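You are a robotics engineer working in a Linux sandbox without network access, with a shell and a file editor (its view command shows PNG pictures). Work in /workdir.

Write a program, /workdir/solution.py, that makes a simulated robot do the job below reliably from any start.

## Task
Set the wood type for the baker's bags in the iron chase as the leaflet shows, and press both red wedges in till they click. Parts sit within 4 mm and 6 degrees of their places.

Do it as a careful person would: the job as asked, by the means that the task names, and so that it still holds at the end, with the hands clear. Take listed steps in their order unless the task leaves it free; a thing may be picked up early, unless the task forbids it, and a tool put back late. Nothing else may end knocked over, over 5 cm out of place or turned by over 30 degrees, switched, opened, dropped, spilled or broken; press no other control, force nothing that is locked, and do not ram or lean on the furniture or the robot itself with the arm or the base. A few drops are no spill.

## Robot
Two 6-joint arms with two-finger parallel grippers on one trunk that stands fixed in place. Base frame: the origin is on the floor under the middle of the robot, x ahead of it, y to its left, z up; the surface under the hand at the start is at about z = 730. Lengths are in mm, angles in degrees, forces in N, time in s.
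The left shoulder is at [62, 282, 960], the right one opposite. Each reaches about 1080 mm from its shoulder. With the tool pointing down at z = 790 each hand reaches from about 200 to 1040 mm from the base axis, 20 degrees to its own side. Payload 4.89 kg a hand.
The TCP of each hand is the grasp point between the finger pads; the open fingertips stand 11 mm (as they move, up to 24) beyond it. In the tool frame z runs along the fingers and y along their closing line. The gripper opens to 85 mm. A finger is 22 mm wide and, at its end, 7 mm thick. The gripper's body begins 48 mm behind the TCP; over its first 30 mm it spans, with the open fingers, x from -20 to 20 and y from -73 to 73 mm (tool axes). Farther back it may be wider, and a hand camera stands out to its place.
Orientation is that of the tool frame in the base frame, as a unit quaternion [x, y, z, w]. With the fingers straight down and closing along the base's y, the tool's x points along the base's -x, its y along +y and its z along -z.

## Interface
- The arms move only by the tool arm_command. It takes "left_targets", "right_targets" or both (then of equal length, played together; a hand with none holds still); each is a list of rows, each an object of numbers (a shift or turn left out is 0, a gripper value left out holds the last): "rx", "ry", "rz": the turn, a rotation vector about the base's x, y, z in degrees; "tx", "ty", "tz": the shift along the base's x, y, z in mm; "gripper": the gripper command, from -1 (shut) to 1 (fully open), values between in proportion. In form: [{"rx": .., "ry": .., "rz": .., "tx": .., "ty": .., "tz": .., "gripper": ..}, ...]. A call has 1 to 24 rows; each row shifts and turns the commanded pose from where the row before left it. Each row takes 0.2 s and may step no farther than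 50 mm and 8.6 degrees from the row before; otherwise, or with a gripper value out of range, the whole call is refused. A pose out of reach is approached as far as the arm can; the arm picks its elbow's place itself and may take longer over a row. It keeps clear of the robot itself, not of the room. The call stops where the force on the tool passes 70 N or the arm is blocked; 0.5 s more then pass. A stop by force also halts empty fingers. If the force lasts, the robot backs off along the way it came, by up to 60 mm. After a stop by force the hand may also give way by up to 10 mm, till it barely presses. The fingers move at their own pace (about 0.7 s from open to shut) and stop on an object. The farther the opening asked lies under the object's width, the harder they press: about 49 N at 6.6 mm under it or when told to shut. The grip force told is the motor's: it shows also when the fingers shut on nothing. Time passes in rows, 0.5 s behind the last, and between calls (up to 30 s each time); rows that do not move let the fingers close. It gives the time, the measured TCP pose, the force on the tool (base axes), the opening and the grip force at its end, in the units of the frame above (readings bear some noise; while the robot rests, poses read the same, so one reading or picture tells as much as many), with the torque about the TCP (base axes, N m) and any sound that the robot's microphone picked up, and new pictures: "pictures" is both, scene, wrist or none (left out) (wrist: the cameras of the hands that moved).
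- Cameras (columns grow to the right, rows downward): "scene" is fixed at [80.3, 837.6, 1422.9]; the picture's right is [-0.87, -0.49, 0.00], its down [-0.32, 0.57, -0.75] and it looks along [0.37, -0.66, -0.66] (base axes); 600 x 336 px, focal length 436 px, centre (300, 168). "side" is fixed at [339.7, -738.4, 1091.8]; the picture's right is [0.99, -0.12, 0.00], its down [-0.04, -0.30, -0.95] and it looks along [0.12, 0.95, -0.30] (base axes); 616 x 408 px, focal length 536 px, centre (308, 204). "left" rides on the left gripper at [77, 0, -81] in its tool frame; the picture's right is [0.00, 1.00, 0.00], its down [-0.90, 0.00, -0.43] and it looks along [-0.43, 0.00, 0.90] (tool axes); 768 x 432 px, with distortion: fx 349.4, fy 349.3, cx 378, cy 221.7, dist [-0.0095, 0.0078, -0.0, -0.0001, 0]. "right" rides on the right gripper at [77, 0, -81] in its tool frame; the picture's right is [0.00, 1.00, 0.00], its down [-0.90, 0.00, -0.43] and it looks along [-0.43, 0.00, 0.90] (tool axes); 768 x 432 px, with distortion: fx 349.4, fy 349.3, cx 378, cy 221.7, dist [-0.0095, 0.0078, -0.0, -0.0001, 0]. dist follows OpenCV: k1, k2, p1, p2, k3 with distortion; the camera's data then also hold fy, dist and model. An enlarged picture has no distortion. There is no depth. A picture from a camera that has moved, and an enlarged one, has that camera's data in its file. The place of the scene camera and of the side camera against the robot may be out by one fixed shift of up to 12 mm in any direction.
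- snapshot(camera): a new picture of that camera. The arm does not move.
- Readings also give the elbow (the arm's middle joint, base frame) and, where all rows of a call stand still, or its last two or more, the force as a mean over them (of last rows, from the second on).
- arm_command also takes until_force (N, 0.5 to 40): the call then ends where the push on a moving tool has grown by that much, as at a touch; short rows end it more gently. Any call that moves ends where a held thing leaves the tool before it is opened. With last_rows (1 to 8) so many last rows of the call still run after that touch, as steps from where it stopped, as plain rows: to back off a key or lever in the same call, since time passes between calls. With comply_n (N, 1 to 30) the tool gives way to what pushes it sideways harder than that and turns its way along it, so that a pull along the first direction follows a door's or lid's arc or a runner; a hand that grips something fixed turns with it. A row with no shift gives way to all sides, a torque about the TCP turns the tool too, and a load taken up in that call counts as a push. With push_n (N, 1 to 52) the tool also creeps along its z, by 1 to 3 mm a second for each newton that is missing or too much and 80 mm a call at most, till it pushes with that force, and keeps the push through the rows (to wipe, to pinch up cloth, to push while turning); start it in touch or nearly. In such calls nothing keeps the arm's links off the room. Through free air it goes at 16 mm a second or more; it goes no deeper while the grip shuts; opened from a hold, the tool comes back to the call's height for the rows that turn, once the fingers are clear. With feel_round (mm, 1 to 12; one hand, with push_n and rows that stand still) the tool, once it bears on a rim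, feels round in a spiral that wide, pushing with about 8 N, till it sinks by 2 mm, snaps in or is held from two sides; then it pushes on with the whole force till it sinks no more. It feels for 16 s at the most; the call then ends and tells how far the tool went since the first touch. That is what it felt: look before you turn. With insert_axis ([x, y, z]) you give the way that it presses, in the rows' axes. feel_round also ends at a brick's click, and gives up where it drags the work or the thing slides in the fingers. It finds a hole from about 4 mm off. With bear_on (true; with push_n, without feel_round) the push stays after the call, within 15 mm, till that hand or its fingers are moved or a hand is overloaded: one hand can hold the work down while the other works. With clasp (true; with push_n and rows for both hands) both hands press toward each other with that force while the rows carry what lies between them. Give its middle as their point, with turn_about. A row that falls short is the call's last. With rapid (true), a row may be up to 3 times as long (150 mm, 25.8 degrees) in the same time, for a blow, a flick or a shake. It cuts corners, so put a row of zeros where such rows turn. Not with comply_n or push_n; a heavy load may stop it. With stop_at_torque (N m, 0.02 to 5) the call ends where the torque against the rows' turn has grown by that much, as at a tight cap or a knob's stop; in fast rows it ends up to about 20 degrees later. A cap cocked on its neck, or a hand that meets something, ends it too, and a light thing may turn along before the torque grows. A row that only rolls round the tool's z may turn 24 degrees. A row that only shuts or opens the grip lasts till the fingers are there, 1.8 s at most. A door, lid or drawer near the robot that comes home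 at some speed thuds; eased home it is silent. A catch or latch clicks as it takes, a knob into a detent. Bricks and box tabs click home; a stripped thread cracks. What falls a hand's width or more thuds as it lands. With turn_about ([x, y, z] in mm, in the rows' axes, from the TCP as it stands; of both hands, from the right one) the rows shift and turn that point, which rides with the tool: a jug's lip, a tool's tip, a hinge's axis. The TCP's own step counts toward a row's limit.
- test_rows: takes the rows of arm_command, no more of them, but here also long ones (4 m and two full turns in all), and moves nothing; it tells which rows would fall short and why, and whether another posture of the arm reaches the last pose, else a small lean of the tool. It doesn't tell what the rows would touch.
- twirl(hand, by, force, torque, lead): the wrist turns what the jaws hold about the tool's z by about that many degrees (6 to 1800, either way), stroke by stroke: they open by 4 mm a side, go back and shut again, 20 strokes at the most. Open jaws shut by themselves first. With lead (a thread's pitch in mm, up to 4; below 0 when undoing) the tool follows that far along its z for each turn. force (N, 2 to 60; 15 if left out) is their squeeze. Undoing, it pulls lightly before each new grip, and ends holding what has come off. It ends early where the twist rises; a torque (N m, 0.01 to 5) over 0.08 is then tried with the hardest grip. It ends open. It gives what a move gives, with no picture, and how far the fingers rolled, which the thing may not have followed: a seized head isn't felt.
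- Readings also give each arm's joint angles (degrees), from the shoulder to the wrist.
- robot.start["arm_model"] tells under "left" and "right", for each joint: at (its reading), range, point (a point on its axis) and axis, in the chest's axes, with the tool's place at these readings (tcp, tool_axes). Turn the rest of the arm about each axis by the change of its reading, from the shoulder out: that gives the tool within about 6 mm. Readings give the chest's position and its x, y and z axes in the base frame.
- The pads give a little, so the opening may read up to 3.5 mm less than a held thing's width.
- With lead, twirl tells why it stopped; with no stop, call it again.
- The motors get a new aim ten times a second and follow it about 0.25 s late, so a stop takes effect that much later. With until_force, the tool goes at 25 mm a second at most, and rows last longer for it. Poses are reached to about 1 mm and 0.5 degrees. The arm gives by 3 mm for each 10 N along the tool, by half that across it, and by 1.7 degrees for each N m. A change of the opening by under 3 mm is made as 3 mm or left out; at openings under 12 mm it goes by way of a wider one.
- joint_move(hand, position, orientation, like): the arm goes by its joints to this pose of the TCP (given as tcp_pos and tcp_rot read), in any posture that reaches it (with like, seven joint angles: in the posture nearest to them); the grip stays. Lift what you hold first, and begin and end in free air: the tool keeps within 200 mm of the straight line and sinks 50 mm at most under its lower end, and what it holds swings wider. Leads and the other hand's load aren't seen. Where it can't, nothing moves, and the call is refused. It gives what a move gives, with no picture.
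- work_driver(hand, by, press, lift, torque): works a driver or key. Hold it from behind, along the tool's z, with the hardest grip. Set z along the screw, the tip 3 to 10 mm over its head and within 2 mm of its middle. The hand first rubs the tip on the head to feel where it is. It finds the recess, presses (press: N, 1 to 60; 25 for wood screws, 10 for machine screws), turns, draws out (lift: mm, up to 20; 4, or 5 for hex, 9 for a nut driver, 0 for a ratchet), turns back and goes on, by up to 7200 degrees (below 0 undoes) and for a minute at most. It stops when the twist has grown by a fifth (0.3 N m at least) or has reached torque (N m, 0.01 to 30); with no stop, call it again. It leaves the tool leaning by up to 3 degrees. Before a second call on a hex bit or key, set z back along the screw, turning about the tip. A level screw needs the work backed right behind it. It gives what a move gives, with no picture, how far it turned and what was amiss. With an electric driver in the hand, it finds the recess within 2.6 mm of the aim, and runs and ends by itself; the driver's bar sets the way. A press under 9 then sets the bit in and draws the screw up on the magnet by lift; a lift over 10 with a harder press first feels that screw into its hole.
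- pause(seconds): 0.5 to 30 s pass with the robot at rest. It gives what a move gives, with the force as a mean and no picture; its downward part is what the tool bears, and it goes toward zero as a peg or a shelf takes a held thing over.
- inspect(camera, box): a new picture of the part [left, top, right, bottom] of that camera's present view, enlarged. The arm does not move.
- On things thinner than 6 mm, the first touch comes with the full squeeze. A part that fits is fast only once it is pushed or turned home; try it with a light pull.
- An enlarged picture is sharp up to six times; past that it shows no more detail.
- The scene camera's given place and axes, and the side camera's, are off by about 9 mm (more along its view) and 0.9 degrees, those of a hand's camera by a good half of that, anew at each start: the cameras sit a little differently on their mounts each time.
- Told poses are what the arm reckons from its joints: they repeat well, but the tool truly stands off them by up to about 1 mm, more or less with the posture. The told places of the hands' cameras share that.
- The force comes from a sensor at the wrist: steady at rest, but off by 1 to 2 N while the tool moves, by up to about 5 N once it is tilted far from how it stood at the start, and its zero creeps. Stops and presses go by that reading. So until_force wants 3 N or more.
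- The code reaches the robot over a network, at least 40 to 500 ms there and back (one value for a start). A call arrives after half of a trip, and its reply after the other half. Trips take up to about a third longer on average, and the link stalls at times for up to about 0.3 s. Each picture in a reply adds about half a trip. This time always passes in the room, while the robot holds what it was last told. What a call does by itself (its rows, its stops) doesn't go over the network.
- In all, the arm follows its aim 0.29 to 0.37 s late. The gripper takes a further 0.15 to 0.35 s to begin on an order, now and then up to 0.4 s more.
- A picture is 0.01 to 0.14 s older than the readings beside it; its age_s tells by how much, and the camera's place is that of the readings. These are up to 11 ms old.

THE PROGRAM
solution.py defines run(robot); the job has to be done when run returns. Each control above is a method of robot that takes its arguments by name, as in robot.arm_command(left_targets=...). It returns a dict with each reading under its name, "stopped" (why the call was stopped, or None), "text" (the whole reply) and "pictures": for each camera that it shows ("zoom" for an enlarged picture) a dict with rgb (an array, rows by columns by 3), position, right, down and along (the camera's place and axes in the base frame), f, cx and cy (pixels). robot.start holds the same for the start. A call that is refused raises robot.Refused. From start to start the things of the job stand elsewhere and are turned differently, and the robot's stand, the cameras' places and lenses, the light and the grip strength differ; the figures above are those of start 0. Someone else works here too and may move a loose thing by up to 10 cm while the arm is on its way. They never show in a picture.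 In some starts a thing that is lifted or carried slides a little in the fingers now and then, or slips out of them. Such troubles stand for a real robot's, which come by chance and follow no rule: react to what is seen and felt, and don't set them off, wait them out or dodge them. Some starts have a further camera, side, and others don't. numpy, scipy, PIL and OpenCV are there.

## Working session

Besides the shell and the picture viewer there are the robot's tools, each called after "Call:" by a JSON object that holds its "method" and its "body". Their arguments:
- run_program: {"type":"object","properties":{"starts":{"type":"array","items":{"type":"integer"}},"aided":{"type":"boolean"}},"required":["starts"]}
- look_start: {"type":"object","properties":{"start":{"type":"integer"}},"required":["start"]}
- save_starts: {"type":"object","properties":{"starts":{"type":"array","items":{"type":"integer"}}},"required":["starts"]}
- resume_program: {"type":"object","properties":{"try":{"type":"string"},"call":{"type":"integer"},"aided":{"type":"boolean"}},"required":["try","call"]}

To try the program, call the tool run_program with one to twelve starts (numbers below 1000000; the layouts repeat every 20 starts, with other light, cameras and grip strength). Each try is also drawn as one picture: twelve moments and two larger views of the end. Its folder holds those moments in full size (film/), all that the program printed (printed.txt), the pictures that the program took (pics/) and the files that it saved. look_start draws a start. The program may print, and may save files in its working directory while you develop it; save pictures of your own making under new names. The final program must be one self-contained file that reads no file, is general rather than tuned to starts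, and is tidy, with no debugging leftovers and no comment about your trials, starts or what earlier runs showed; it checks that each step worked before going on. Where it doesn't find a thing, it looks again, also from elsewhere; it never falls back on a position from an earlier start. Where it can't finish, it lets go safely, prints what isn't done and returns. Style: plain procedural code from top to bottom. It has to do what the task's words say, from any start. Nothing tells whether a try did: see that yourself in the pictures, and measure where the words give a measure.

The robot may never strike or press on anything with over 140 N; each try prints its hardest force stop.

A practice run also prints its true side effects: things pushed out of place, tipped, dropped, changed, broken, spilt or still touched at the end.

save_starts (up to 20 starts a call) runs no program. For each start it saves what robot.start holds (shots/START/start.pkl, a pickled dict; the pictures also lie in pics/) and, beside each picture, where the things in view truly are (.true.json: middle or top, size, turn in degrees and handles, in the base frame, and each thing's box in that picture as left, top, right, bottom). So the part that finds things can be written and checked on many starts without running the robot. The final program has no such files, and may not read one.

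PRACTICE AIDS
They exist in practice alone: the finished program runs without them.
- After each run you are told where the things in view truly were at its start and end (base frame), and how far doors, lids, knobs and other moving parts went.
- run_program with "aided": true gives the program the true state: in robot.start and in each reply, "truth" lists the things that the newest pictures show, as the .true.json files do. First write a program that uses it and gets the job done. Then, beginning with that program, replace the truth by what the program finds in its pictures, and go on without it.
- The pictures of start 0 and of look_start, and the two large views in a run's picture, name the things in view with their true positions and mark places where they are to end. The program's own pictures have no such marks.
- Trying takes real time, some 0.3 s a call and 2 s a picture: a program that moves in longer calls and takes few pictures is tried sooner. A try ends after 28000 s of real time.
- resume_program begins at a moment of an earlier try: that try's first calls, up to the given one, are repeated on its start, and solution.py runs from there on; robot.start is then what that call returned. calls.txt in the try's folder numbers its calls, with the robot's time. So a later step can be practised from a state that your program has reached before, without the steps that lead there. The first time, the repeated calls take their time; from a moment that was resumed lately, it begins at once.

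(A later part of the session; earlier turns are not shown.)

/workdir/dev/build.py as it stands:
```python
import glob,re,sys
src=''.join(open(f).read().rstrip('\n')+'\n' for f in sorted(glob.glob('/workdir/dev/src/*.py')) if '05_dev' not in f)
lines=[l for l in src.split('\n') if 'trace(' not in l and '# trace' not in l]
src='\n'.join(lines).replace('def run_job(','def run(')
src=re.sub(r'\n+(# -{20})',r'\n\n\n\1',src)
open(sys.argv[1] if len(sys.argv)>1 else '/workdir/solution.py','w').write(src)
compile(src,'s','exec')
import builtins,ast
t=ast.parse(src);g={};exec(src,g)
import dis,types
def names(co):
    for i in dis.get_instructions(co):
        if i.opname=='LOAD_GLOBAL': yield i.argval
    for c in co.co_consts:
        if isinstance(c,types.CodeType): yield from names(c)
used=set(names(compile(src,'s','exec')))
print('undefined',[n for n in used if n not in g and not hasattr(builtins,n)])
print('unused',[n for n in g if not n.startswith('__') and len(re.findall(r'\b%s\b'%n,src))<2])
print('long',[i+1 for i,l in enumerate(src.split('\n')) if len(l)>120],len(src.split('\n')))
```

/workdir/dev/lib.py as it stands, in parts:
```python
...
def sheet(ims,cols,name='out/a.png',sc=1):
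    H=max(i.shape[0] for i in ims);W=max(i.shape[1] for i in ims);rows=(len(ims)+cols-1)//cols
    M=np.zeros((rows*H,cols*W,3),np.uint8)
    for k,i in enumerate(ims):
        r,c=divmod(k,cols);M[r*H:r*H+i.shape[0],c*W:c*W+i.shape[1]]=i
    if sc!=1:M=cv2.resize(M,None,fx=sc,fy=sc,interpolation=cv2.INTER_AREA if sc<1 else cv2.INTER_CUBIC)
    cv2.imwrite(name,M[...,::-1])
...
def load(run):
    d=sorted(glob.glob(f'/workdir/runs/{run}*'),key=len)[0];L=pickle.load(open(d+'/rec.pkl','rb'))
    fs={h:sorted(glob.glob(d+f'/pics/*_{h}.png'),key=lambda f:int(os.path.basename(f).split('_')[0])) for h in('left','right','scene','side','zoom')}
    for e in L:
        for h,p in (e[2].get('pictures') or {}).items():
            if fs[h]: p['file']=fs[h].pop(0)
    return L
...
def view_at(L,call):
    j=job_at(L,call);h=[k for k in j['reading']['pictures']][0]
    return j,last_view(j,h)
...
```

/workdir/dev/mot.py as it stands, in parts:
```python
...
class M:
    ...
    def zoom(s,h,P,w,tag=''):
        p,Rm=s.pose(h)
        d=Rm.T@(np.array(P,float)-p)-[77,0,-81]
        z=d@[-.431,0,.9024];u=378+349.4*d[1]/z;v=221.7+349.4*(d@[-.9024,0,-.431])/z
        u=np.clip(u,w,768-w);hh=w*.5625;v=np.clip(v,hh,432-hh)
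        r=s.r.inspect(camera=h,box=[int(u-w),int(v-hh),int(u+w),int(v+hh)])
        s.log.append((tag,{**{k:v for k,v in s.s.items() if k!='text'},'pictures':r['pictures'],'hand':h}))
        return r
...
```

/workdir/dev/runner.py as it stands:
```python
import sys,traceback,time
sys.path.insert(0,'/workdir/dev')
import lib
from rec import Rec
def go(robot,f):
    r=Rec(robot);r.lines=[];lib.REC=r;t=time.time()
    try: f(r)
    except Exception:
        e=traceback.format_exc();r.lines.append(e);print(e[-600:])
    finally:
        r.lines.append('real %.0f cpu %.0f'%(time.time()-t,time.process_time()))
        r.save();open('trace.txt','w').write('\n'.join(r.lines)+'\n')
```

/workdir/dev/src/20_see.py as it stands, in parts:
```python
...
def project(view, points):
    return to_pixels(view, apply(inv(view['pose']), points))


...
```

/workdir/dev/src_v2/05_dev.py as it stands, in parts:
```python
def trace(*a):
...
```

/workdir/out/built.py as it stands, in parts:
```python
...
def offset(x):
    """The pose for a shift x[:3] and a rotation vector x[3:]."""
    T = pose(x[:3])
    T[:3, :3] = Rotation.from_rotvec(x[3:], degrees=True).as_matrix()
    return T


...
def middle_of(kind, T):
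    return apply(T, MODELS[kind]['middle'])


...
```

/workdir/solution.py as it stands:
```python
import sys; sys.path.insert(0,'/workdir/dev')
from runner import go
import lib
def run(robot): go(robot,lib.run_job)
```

Call:
{"method": "run_program", "body": {"starts": [8,14,20,22,23,24,25,26]}}

```text
start 8: the program ran to its end; ended at 949 s after 403 calls; force stops 0; side effects: none; picture: runs/017_start8/film.png
truly, at the start (base frame, mm): iron chase middle [673.0, 48.0, 742.0], turned 81.0 degrees; letter f block middle [815.0, 96.0, 742.0], turned -37.0 degrees; letter r block middle [753.0, 248.0, 742.0], turned 37.0 degrees; letter e block middle [589.0, -173.0, 742.0], turned 127.0 degrees; letter s block middle [652.0, -264.0, 742.0], turned 126.0 degrees; letter h block middle [562.0, -342.0, 742.0], turned 117.0 degrees; spacer strip middle [501.0, 116.0, 737.0], turned -118.0 degrees; letter b block middle [739.0, 405.0, 742.0], turned -10.0 degrees; letter r block middle [839.0, 167.0, 742.0], turned 107.0 degrees; letter e block middle [549.0, 401.0, 742.0], turned -154.0 degrees; letter a block middle [815.0, -32.0, 742.0], turned 23.0 degrees; letter d block middle [629.0, 365.0, 742.0], turned -138.0 degrees; spacer strip middle [749.0, -252.0, 737.0], turned 64.0 degrees; locking wedge middle [656.0, 212.0, 737.0], turned -85.0 degrees; locking wedge middle [771.0, -140.0, 737.0], turned 147.0 degrees; letter p block middle [590.0, -105.0, 742.0], turned -94.0 degrees
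truly, at the end (base frame, mm): iron chase middle [673.0, 48.0, 742.0], turned 81.0 degrees; letter f block middle [641.0, 111.0, 754.0], turned 81.0 degrees; letter r block middle [637.0, 85.0, 754.0], turned 81.0 degrees; letter e block middle [633.0, 59.0, 754.0], turned 81.0 degrees; letter s block middle [628.0, 33.0, 754.0], turned -99.0 degrees; letter h block middle [624.0, 4.0, 754.0], turned -99.0 degrees; spacer strip middle [660.0, 50.0, 749.0], turned -99.0 degrees; letter b block middle [697.0, 101.0, 754.0], turned 81.0 degrees; letter r block middle [693.0, 74.0, 754.0], turned 81.0 degrees; letter e block middle [688.0, 48.0, 754.0], turned 81.0 degrees; letter a block middle [684.0, 21.0, 754.0], turned 81.0 degrees; letter d block middle [679.0, -6.0, 754.0], turned 81.0 degrees; spacer strip middle [716.0, 41.0, 749.0], turned -99.0 degrees; locking wedge middle [737.0, 73.0, 753.0], turned -99.0 degrees; locking wedge middle [726.0, 4.0, 753.0], turned 81.0 degrees
FRESH BREAD is set, and both wedges have clicked in.

start 14: the program ran to its end; ended at 1224 s after 460 calls; force stops 0; side effects: none; picture: runs/017_start14/film.png
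truly, at the start (base frame, mm): iron chase middle [466.0, 0.0, 742.0], turned -95.0 degrees; letter f block middle [465.0, 182.0, 742.0], turned 52.0 degrees; letter r block middle [396.0, 342.0, 742.0], turned -19.0 degrees; letter e block middle [663.0, 25.0, 742.0], turned -8.0 degrees; letter s block middle [410.0, -371.0, 742.0], turned 62.0 degrees; letter h block middle [688.0, -256.0, 742.0], turned -39.0 degrees; spacer strip middle [538.0, 344.0, 737.0], turned 104.0 degrees; letter b block middle [616.0, 111.0, 742.0], turned -155.0 degrees; letter r block middle [723.0, 69.0, 742.0], turned -126.0 degrees; letter e block middle [590.0, -96.0, 742.0], turned -4.0 degrees; letter a block middle [394.0, -228.0, 742.0], turned 19.0 degrees; letter d block middle [387.0, 154.0, 742.0], turned 21.0 degrees; spacer strip middle [588.0, -510.0, 737.0], turned -85.0 degrees; locking wedge middle [673.0, 216.0, 737.0], turned -8.0 degrees; locking wedge middle [633.0, -222.0, 737.0], turned 104.0 degrees; letter n block middle [568.0, -205.0, 742.0], turned -88.0 degrees
truly, at the end (base frame, mm): iron chase middle [466.0, 0.0, 742.0], turned -95.0 degrees; letter f block middle [503.0, -60.0, 754.0], turned -95.0 degrees; letter r block middle [448.0, -27.0, 754.0], turned -95.0 degrees; letter e block middle [451.0, -1.0, 754.0], turned -95.0 degrees; letter s block middle [509.0, 19.0, 754.0], turned 85.0 degrees; letter h block middle [512.0, 48.0, 754.0], turned -95.0 degrees; spacer strip middle [479.0, -1.0, 749.0], turned 85.0 degrees; letter b block middle [446.0, -54.0, 754.0], turned -95.0 degrees; letter r block middle [505.0, -34.0, 754.0], turned -95.0 degrees; letter e block middle [507.0, -7.0, 754.0], turned -95.0 degrees; letter a block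 middle [453.0, 26.0, 754.0], turned -95.0 degrees; letter d block middle [455.0, 54.0, 754.0], turned -95.0 degrees; spacer strip middle [422.0, 4.0, 749.0], turned -95.0 degrees; locking wedge middle [410.0, 40.0, 753.0], turned -95.0 degrees; locking wedge middle [404.0, -30.0, 753.0], turned 85.0 degrees; letter p block middle [490.0, -205.0, 742.0], turned -94.0 degrees
Trying again: the letter R slipped out of the fingers.
Trying again: the letter A slipped out of the fingers.
Trying again: the wedge slipped out of the fingers.
Trying again: the wedge slipped out of the fingers.
FRESH BREAD is set, and both wedges have clicked in.

start 20: the program ran to its end; ended at 1058 s after 386 calls; force stops 0; side effects: none; picture: runs/017_start20/film.png
truly, at the start (base frame, mm): iron chase middle [554.0, 118.0, 742.0], turned -80.0 degrees; letter f block middle [616.0, 384.0, 742.0], turned -174.0 degrees; letter r block middle [710.0, 300.0, 742.0], turned -124.0 degrees; letter e block middle [439.0, -213.0, 742.0], turned -74.0 degrees; letter s block middle [663.0, -121.0, 742.0], turned -90.0 degrees; letter h block middle [610.0, -263.0, 742.0], turned 135.0 degrees; spacer strip middle [504.0, 312.0, 737.0], turned 150.0 degrees; letter b block middle [671.0, 525.0, 742.0], turned 8.0 degrees; letter r block middle [461.0, 415.0, 742.0], turned 122.0 degrees; letter e block middle [698.0, 144.0, 742.0], turned -174.0 degrees; letter a block middle [582.0, -120.0, 742.0], turned 48.0 degrees; letter d block middle [550.0, 597.0, 742.0], turned -127.0 degrees; spacer strip middle [323.0, -142.0, 737.0], turned 91.0 degrees; locking wedge middle [595.0, 455.0, 737.0], turned 33.0 degrees; locking wedge middle [687.0, 86.0, 737.0],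 turned 140.0 degrees; letter n block middle [568.0, -55.0, 742.0], turned -88.0 degrees
truly, at the end (base frame, mm): iron chase middle [554.0, 118.0, 742.0], turned -80.0 degrees; letter f block middle [606.0, 69.0, 754.0], turned -80.0 degrees; letter r block middle [601.0, 95.0, 754.0], turned -80.0 degrees; letter e block middle [596.0, 122.0, 754.0], turned -80.0 degrees; letter s block middle [591.0, 148.0, 754.0], turned -80.0 degrees; letter h block middle [586.0, 176.0, 754.0], turned 100.0 degrees; spacer strip middle [512.0, 110.0, 749.0], turned 100.0 degrees; letter b block middle [550.0, 60.0, 754.0], turned -80.0 degrees; letter r block middle [545.0, 87.0, 754.0], turned -80.0 degrees; letter e block middle [540.0, 113.0, 754.0], turned -80.0 degrees; letter a block middle [535.0, 139.0, 754.0], turned -80.0 degrees; letter d block middle [530.0, 167.0, 754.0], turned -80.0 degrees; spacer strip middle [567.0, 120.0, 749.0], turned 100.0 degrees; locking wedge middle [490.0, 142.0, 753.0], turned 100.0 degrees; locking wedge middle [503.0, 73.0, 753.0], turned -80.0 degrees
Trying again: the letter F is no longer where it was.
FRESH BREAD is set, and both wedges have clicked in.

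start 22: the program ran to its end; ended at 1117 s after 430 calls; force stops 0; side effects: none; picture: runs/017_start22/film.png
truly, at the start (base frame, mm): iron chase middle [727.0, 97.0, 742.0], turned -179.0 degrees; letter f block middle [515.0, 360.0, 742.0], turned -141.0 degrees; letter r block middle [679.0, 231.0, 742.0], turned -20.0 degrees; letter e block middle [746.0, -203.0, 742.0], turned -80.0 degrees; letter s block middle [491.0, -135.0, 742.0], turned -128.0 degrees; letter h block middle [778.0, -277.0, 742.0], turned -9.0 degrees; spacer strip middle [722.0, 484.0, 737.0], turned 48.0 degrees; letter b block middle [570.0, 46.0, 742.0], turned 18.0 degrees; letter r block middle [730.0, 295.0, 742.0], turned -105.0 degrees; letter e block middle [882.0, 124.0, 742.0], turned 73.0 degrees; letter a block middle [558.0, -37.0, 742.0], turned 143.0 degrees; letter d block middle [758.0, 388.0, 742.0], turned 75.0 degrees; spacer strip middle [741.0, -125.0, 737.0], turned 164.0 degrees; locking wedge middle [790.0, 249.0, 737.0], turned 49.0 degrees; locking wedge middle [611.0, -117.0, 737.0], turned 79.0 degrees; letter p block middle [640.0, -55.0, 742.0], turned -94.0 degrees
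truly, at the end (base frame, mm): iron chase middle [727.0, 97.0, 742.0], turned -179.0 degrees; letter f block middle [671.0, 54.0, 754.0], turned -179.0 degrees; letter r block middle [697.0, 54.0, 754.0], turned -179.0 degrees; letter e block middle [724.0, 55.0, 754.0], turned -179.0 degrees; letter s block middle [750.0, 56.0, 754.0], turned 1.0 degrees; letter h block middle [779.0, 56.0, 754.0], turned -179.0 degrees; spacer strip middle [726.0, 141.0, 749.0], turned -179.0 degrees; letter b block middle [670.0, 110.0, 754.0], turned -179.0 degrees; letter r block middle [698.0, 111.0, 754.0], turned -179.0 degrees; letter e block middle [724.0, 112.0, 754.0], turned -179.0 degrees; letter a block middle [751.0, 112.0, 754.0], turned -179.0 degrees; letter d block middle [780.0, 113.0, 754.0], turned -179.0 degrees; spacer strip middle [727.0, 83.0, 749.0], turned -179.0 degrees; locking wedge middle [760.0, 157.0, 753.0], turned -179.0 degrees; locking wedge middle [690.0, 155.0, 753.0], turned -179.0 degrees
Trying again: the letter B slipped out of the fingers.
FRESH BREAD is set, and both wedges have clicked in.

start 23: the program ran to its end; ended at 1074 s after 375 calls; force stops 0; side effects: none; picture: runs/017_start23/film.png
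truly, at the start (base frame, mm): iron chase middle [772.0, 39.0, 742.0], turned 107.0 degrees; letter f block middle [528.0, 12.0, 742.0], turned -24.0 degrees; letter r block middle [728.0, 257.0, 742.0], turned 41.0 degrees; letter e block middle [800.0, -238.0, 742.0], turned -17.0 degrees; letter s block middle [659.0, -260.0, 742.0], turned -132.0 degrees; letter h block middle [734.0, -129.0, 742.0], turned 89.0 degrees; spacer strip middle [486.0, 291.0, 737.0], turned -135.0 degrees; letter b block middle [602.0, 180.0, 742.0], turned -78.0 degrees; letter r block middle [682.0, 351.0, 742.0], turned 51.0 degrees; letter e block middle [734.0, 184.0, 742.0], turned 109.0 degrees; letter a block middle [649.0, -164.0, 742.0], turned -75.0 degrees; letter d block middle [619.0, 82.0, 742.0], turned 79.0 degrees; spacer strip middle [695.0, -388.0, 737.0], turned 177.0 degrees; locking wedge middle [694.0, 419.0, 737.0], turned 7.0 degrees; locking wedge middle [604.0, -52.0, 737.0], turned 18.0 degrees; letter p block middle [590.0, -105.0, 742.0], turned -94.0 degrees
truly, at the end (base frame, mm): iron chase middle [772.0, 39.0, 742.0], turned 107.0 degrees; letter f block middle [715.0, 81.0, 754.0], turned 107.0 degrees; letter r block middle [723.0, 55.0, 754.0], turned 107.0 degrees; letter e block middle [786.0, 45.0, 754.0], turned 107.0 degrees; letter s block middle [738.0, 5.0, 754.0], turned -73.0 degrees; letter h block middle [747.0, -23.0, 754.0], turned 107.0 degrees; spacer strip middle [759.0, 34.0, 749.0], turned -73.0 degrees; letter b block middle [770.0, 96.0, 754.0], turned 107.0 degrees; letter r block middle [778.0, 70.0, 754.0], turned 107.0 degrees; letter e block middle [731.0, 30.0, 754.0], turned 107.0 degrees; letter a block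 middle [793.0, 19.0, 754.0], turned 107.0 degrees; letter d block middle [802.0, -8.0, 754.0], turned 107.0 degrees; spacer strip middle [814.0, 51.0, 749.0], turned 107.0 degrees; locking wedge middle [839.0, 22.0, 753.0], turned -73.0 degrees; locking wedge middle [818.0, 89.0, 753.0], turned -73.0 degrees
Trying again: the letter E slipped out of the fingers.
FRESH BREAD is set, and both wedges have clicked in.

start 24: the program ran to its end; ended at 1029 s after 414 calls; force stops 0; side effects: none; picture: runs/017_start24/film.png
truly, at the start (base frame, mm): iron chase middle [730.0, -69.0, 742.0], turned 90.0 degrees; letter f block middle [553.0, 142.0, 742.0], turned -66.0 degrees; letter r block middle [631.0, 299.0, 742.0], turned -50.0 degrees; letter e block middle [764.0, -466.0, 742.0], turned -30.0 degrees; letter s block middle [904.0, -140.0, 742.0], turned -83.0 degrees; letter h block middle [502.0, -190.0, 742.0], turned 24.0 degrees; spacer strip middle [768.0, 133.0, 737.0], turned -82.0 degrees; letter b block middle [828.0, 78.0, 742.0], turned 47.0 degrees; letter r block middle [698.0, 298.0, 742.0], turned 33.0 degrees; letter e block middle [714.0, 168.0, 742.0], turned 170.0 degrees; letter a block middle [778.0, -359.0, 742.0], turned 63.0 degrees; letter d block middle [587.0, -92.0, 742.0], turned -19.0 degrees; spacer strip middle [752.0, -290.0, 737.0], turned 21.0 degrees; locking wedge middle [566.0, 66.0, 737.0], turned -103.0 degrees; locking wedge middle [579.0, -158.0, 737.0], turned -94.0 degrees; letter p block middle [640.0, -205.0, 742.0], turned -94.0 degrees
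truly, at the end (base frame, mm): iron chase middle [730.0, -69.0, 742.0], turned 90.0 degrees; letter f block middle [688.0, -12.0, 754.0], turned 90.0 degrees; letter r block middle [688.0, -38.0, 754.0], turned 90.0 degrees; letter e block middle [745.0, -67.0, 754.0], turned 90.0 degrees; letter s block middle [688.0, -92.0, 754.0], turned 90.0 degrees; letter h block middle [687.0, -121.0, 754.0], turned 90.0 degrees; spacer strip middle [716.0, -69.0, 749.0], turned -90.0 degrees; letter b block middle [745.0, -13.0, 754.0], turned 90.0 degrees; letter r block middle [745.0, -40.0, 754.0], turned 90.0 degrees; letter e block middle [688.0, -65.0, 754.0], turned 90.0 degrees; letter a block middle [744.0, -94.0, 754.0], turned 90.0 degrees; letter d block middle [744.0, -122.0, 754.0], turned 90.0 degrees; spacer strip middle [774.0, -70.0, 749.0], turned -90.0 degrees; locking wedge middle [789.0, -35.0, 753.0], turned 90.0 degrees; locking wedge middle [788.0, -105.0, 753.0], turned -90.0 degrees; letter p block middle [640.0, -205.0, 742.0], turned -94.0 degrees
FRESH BREAD is set, and both wedges have clicked in.

start 25: the program ran to its end; ended at 1016 s after 421 calls; force stops 0; side effects: none; picture: runs/017_start25/film.png
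truly, at the start (base frame, mm): iron chase middle [595.0, 27.0, 742.0], turned 4.0 degrees; letter f block middle [529.0, 212.0, 742.0], turned 148.0 degrees; letter r block middle [607.0, 275.0, 742.0], turned 72.0 degrees; letter e block middle [573.0, -340.0, 742.0], turned -110.0 degrees; letter s block middle [353.0, -141.0, 742.0], turned -118.0 degrees; letter h block middle [733.0, -32.0, 742.0], turned 165.0 degrees; spacer strip middle [770.0, 307.0, 737.0], turned -110.0 degrees; letter b block middle [618.0, 169.0, 742.0], turned 71.0 degrees; letter r block middle [556.0, 466.0, 742.0], turned -94.0 degrees; letter e block middle [757.0, 129.0, 742.0], turned 5.0 degrees; letter a block middle [484.0, -210.0, 742.0], turned 115.0 degrees; letter d block middle [542.0, 347.0, 742.0], turned -69.0 degrees; spacer strip middle [671.0, -285.0, 737.0], turned -88.0 degrees; locking wedge middle [653.0, 421.0, 737.0], turned 102.0 degrees; locking wedge middle [778.0, -178.0, 737.0], turned -14.0 degrees; leaflet middle [957.0, 120.0, 863.0], turned -89.0 degrees
truly, at the end (base frame, mm): iron chase middle [595.0, 27.0, 742.0], turned 4.0 degrees; letter f block middle [649.0, 73.0, 754.0], turned 4.0 degrees; letter r block middle [625.0, 15.0, 754.0], turned 4.0 degrees; letter e block middle [599.0, 13.0, 754.0], turned 4.0 degrees; letter s block middle [569.0, 67.0, 754.0], turned -176.0 degrees; letter h block middle [541.0, 65.0, 754.0], turned -176.0 degrees; spacer strip middle [598.0, -17.0, 749.0], turned 5.0 degrees; letter b block middle [652.0, 17.0, 754.0], turned 4.0 degrees; letter r block middle [622.0, 71.0, 754.0], turned 4.0 degrees; letter e block middle [596.0, 69.0, 754.0], turned 4.0 degrees; letter a block middle [572.0, 10.0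, 754.0], turned 4.0 degrees; letter d block middle [543.0, 8.0, 754.0], turned 4.0 degrees; spacer strip middle [594.0, 41.0, 749.0], turned 4.0 degrees; locking wedge middle [565.0, -34.0, 753.0], turned -175.0 degrees; locking wedge middle [635.0, -29.0, 753.0], turned -176.0 degrees
Trying again: the letter R is no longer where it was.
FRESH BREAD is set, and both wedges have clicked in.

start 26: the program ran to its end; ended at 1063 s after 387 calls; force stops 0; side effects: none; picture: runs/017_start26/film.png
truly, at the start (base frame, mm): iron chase middle [707.0, -105.0, 742.0], turned -161.0 degrees; letter f block middle [563.0, -53.0, 742.0], turned -179.0 degrees; letter r block middle [564.0, 269.0, 742.0], turned -114.0 degrees; letter e block middle [556.0, -132.0, 742.0], turned -25.0 degrees; letter s block middle [523.0, -477.0, 742.0], turned 87.0 degrees; letter h block middle [675.0, -522.0, 742.0], turned 31.0 degrees; spacer strip middle [728.0, 206.0, 737.0], turned -6.0 degrees; letter b block middle [507.0, 81.0, 742.0], turned 12.0 degrees; letter r block middle [601.0, 175.0, 742.0], turned 105.0 degrees; letter e block middle [447.0, 255.0, 742.0], turned 73.0 degrees; letter a block middle [755.0, -334.0, 742.0], turned 90.0 degrees; letter d block middle [602.0, 95.0, 742.0], turned 178.0 degrees; spacer strip middle [617.0, -406.0, 737.0], turned 162.0 degrees; locking wedge middle [709.0, 289.0, 737.0], turned -42.0 degrees; locking wedge middle [438.0, -240.0, 737.0], turned 54.0 degrees; letter p block middle [540.0, -255.0, 742.0], turned -94.0 degrees
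truly, at the end (base frame, mm): iron chase middle [707.0, -105.0, 742.0], turned -161.0 degrees; letter f block middle [667.0, -164.0, 754.0], turned -161.0 degrees; letter r block middle [675.0, -101.0, 754.0], turned -161.0 degrees; letter e block middle [717.0, -146.0, 754.0], turned -161.0 degrees; letter s block middle [742.0, -138.0, 754.0], turned 19.0 degrees; letter h block middle [769.0, -128.0, 754.0], turned -161.0 degrees; spacer strip middle [711.0, -118.0, 749.0], turned 19.0 degrees; letter b block middle [649.0, -110.0, 754.0], turned -161.0 degrees; letter r block middle [692.0, -155.0, 754.0], turned -161.0 degrees; letter e block middle [700.0, -92.0, 754.0], turned -161.0 degrees; letter a block middle [725.0, -83.0, 754.0], turned -161.0 degrees; letter d block middle [752.0, -74.0, 754.0], turned -161.0 degrees; spacer strip middle [692.0, -63.0, 749.0], turned -161.0 degrees; locking wedge middle [720.0, -38.0, 753.0], turned 19.0 degrees; locking wedge middle [654.0, -62.0, 753.0], turned -161.0 degrees; letter p block middle [540.0, -255.0, 742.0], turned -94.0 degrees
FRESH BREAD is set, and both wedges have clicked in.
```

```bash
cd /workdir; cp -r dev/src dev/src_v2; ls pics | head -30; ls out | head -80 | tr '\n' ' '; ls runs/00[1-4]*/pics | head -60 | tr '\n' ' '
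cat > out/t13.py <<'EOF'
import sys,re; sys.path.insert(0,'dev')
from lib import *
ims=[]
for run in ('017_start20','017_start22','017_start23','017_start24','017_start25','017_start26'):
    L=load(run)
    for kind in 'SH':
        l=[l for l in open(f'runs/{run}/trace.txt') if f'examine {kind} read {kind}' in l][0]
        c=int(l.split(']')[0][1:]);x=np.array(l.split('[')[2].split(']')[0].split(),float)
        j,v=view_at(L,c);T=offset(x)
        o=np.int32(project(v,middle_of(kind,T)))-60
        ims.append(cv2.resize(np.uint8(np.clip(v['rgb']*1.5,0,255))[max(o[1],0):o[1]+120,o[0]:o[0]+120],None,fx=2.2,fy=2.2,interpolation=cv2.INTER_CUBIC))
sheet(ims,6)
EOF
python out/t13.py
```

```text
a.png b.png built.py c.png e1.py e2.py scene0.png scene1.png stub.py t1.py t10.py t11.py t12.py t2.py t3.py t4.py t5.py t6.py t7.py t8.py t9.py runs/002_start0/pics: 000_left.json 000_left.png 000_right.json 000_right.png 000_scene.json 000_scene.png 000_side.json 000_side.png 002_left.json 002_left.png 002_scene.json 002_scene.png 003_zoom.json 003_zoom.png 004_zoom.json 004_zoom.png 005_zoom.json 005_zoom.png  runs/003_start0/pics: 000_left.json 000_left.png 000_right.json 000_right.png 000_scene.json 000_scene.png 000_side.json 000_side.png 002_left.json 002_left.png 002_scene.json 002_scene.png 003_zoom.json 003_zoom.png 004_zoom.json 004_zoom.png 005_zoom.json 005_zoom.png 006_zoom.json 006_zoom.png 007_zoom.json 007_zoom.png  runs/004_start0/pics: 000_left.json 000_left.png 000_right.json 000_right.png 000_scene.json 000_scene.png 000_side.json 000_side.png 002_left.json 002_left.png 003_zoom.json 003_zoom.png 004_zoom.json 004_zoom.png 005_zoom.json 
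```

View /workdir/out/a.png

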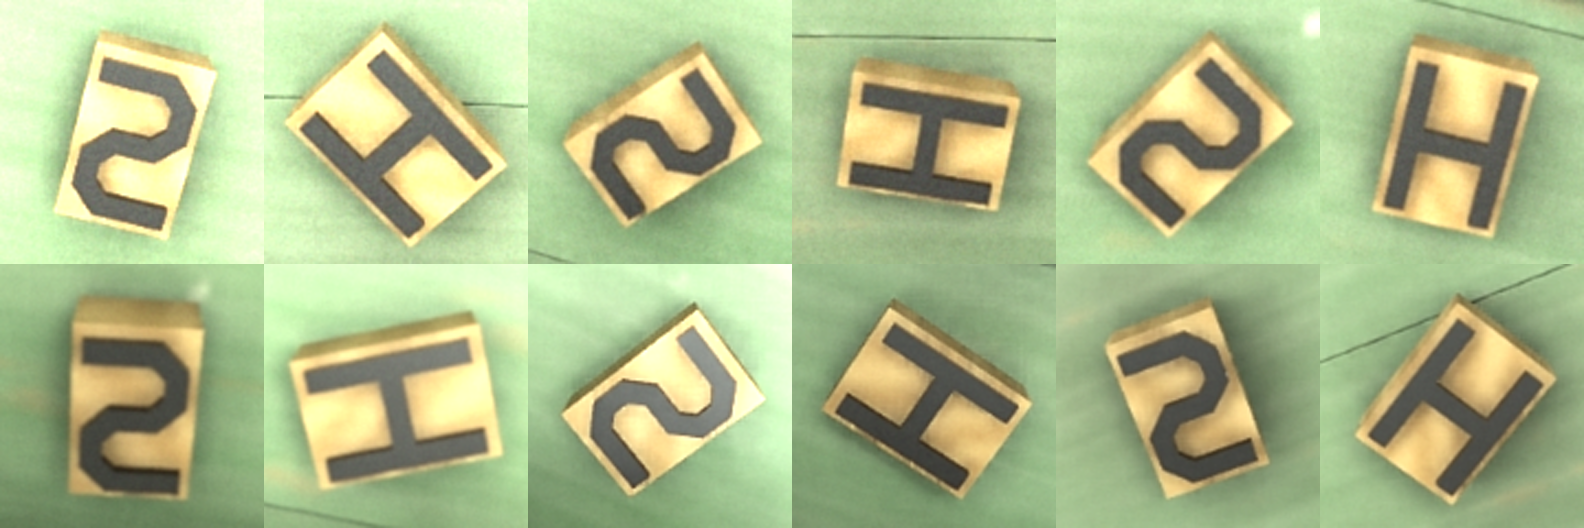

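```bash
cd /workdir; python - <<'EOF'
import sys; sys.path.insert(0,'dev')
from lib import *
ims=[cv2.imread(f)[...,::-1] for f in sorted(glob.glob('runs/00[23]_start0/pics/*zoom.png'))[:6]]
sheet(ims,3,sc=.68)
EOF
python dev/build.py; python -c "import ast;ast.parse(open('/workdir/solution.py').read())"; grep -n "trace\|open(" solution.py | head
```

```text
undefined []
unused ['run']
long [] 1812
```

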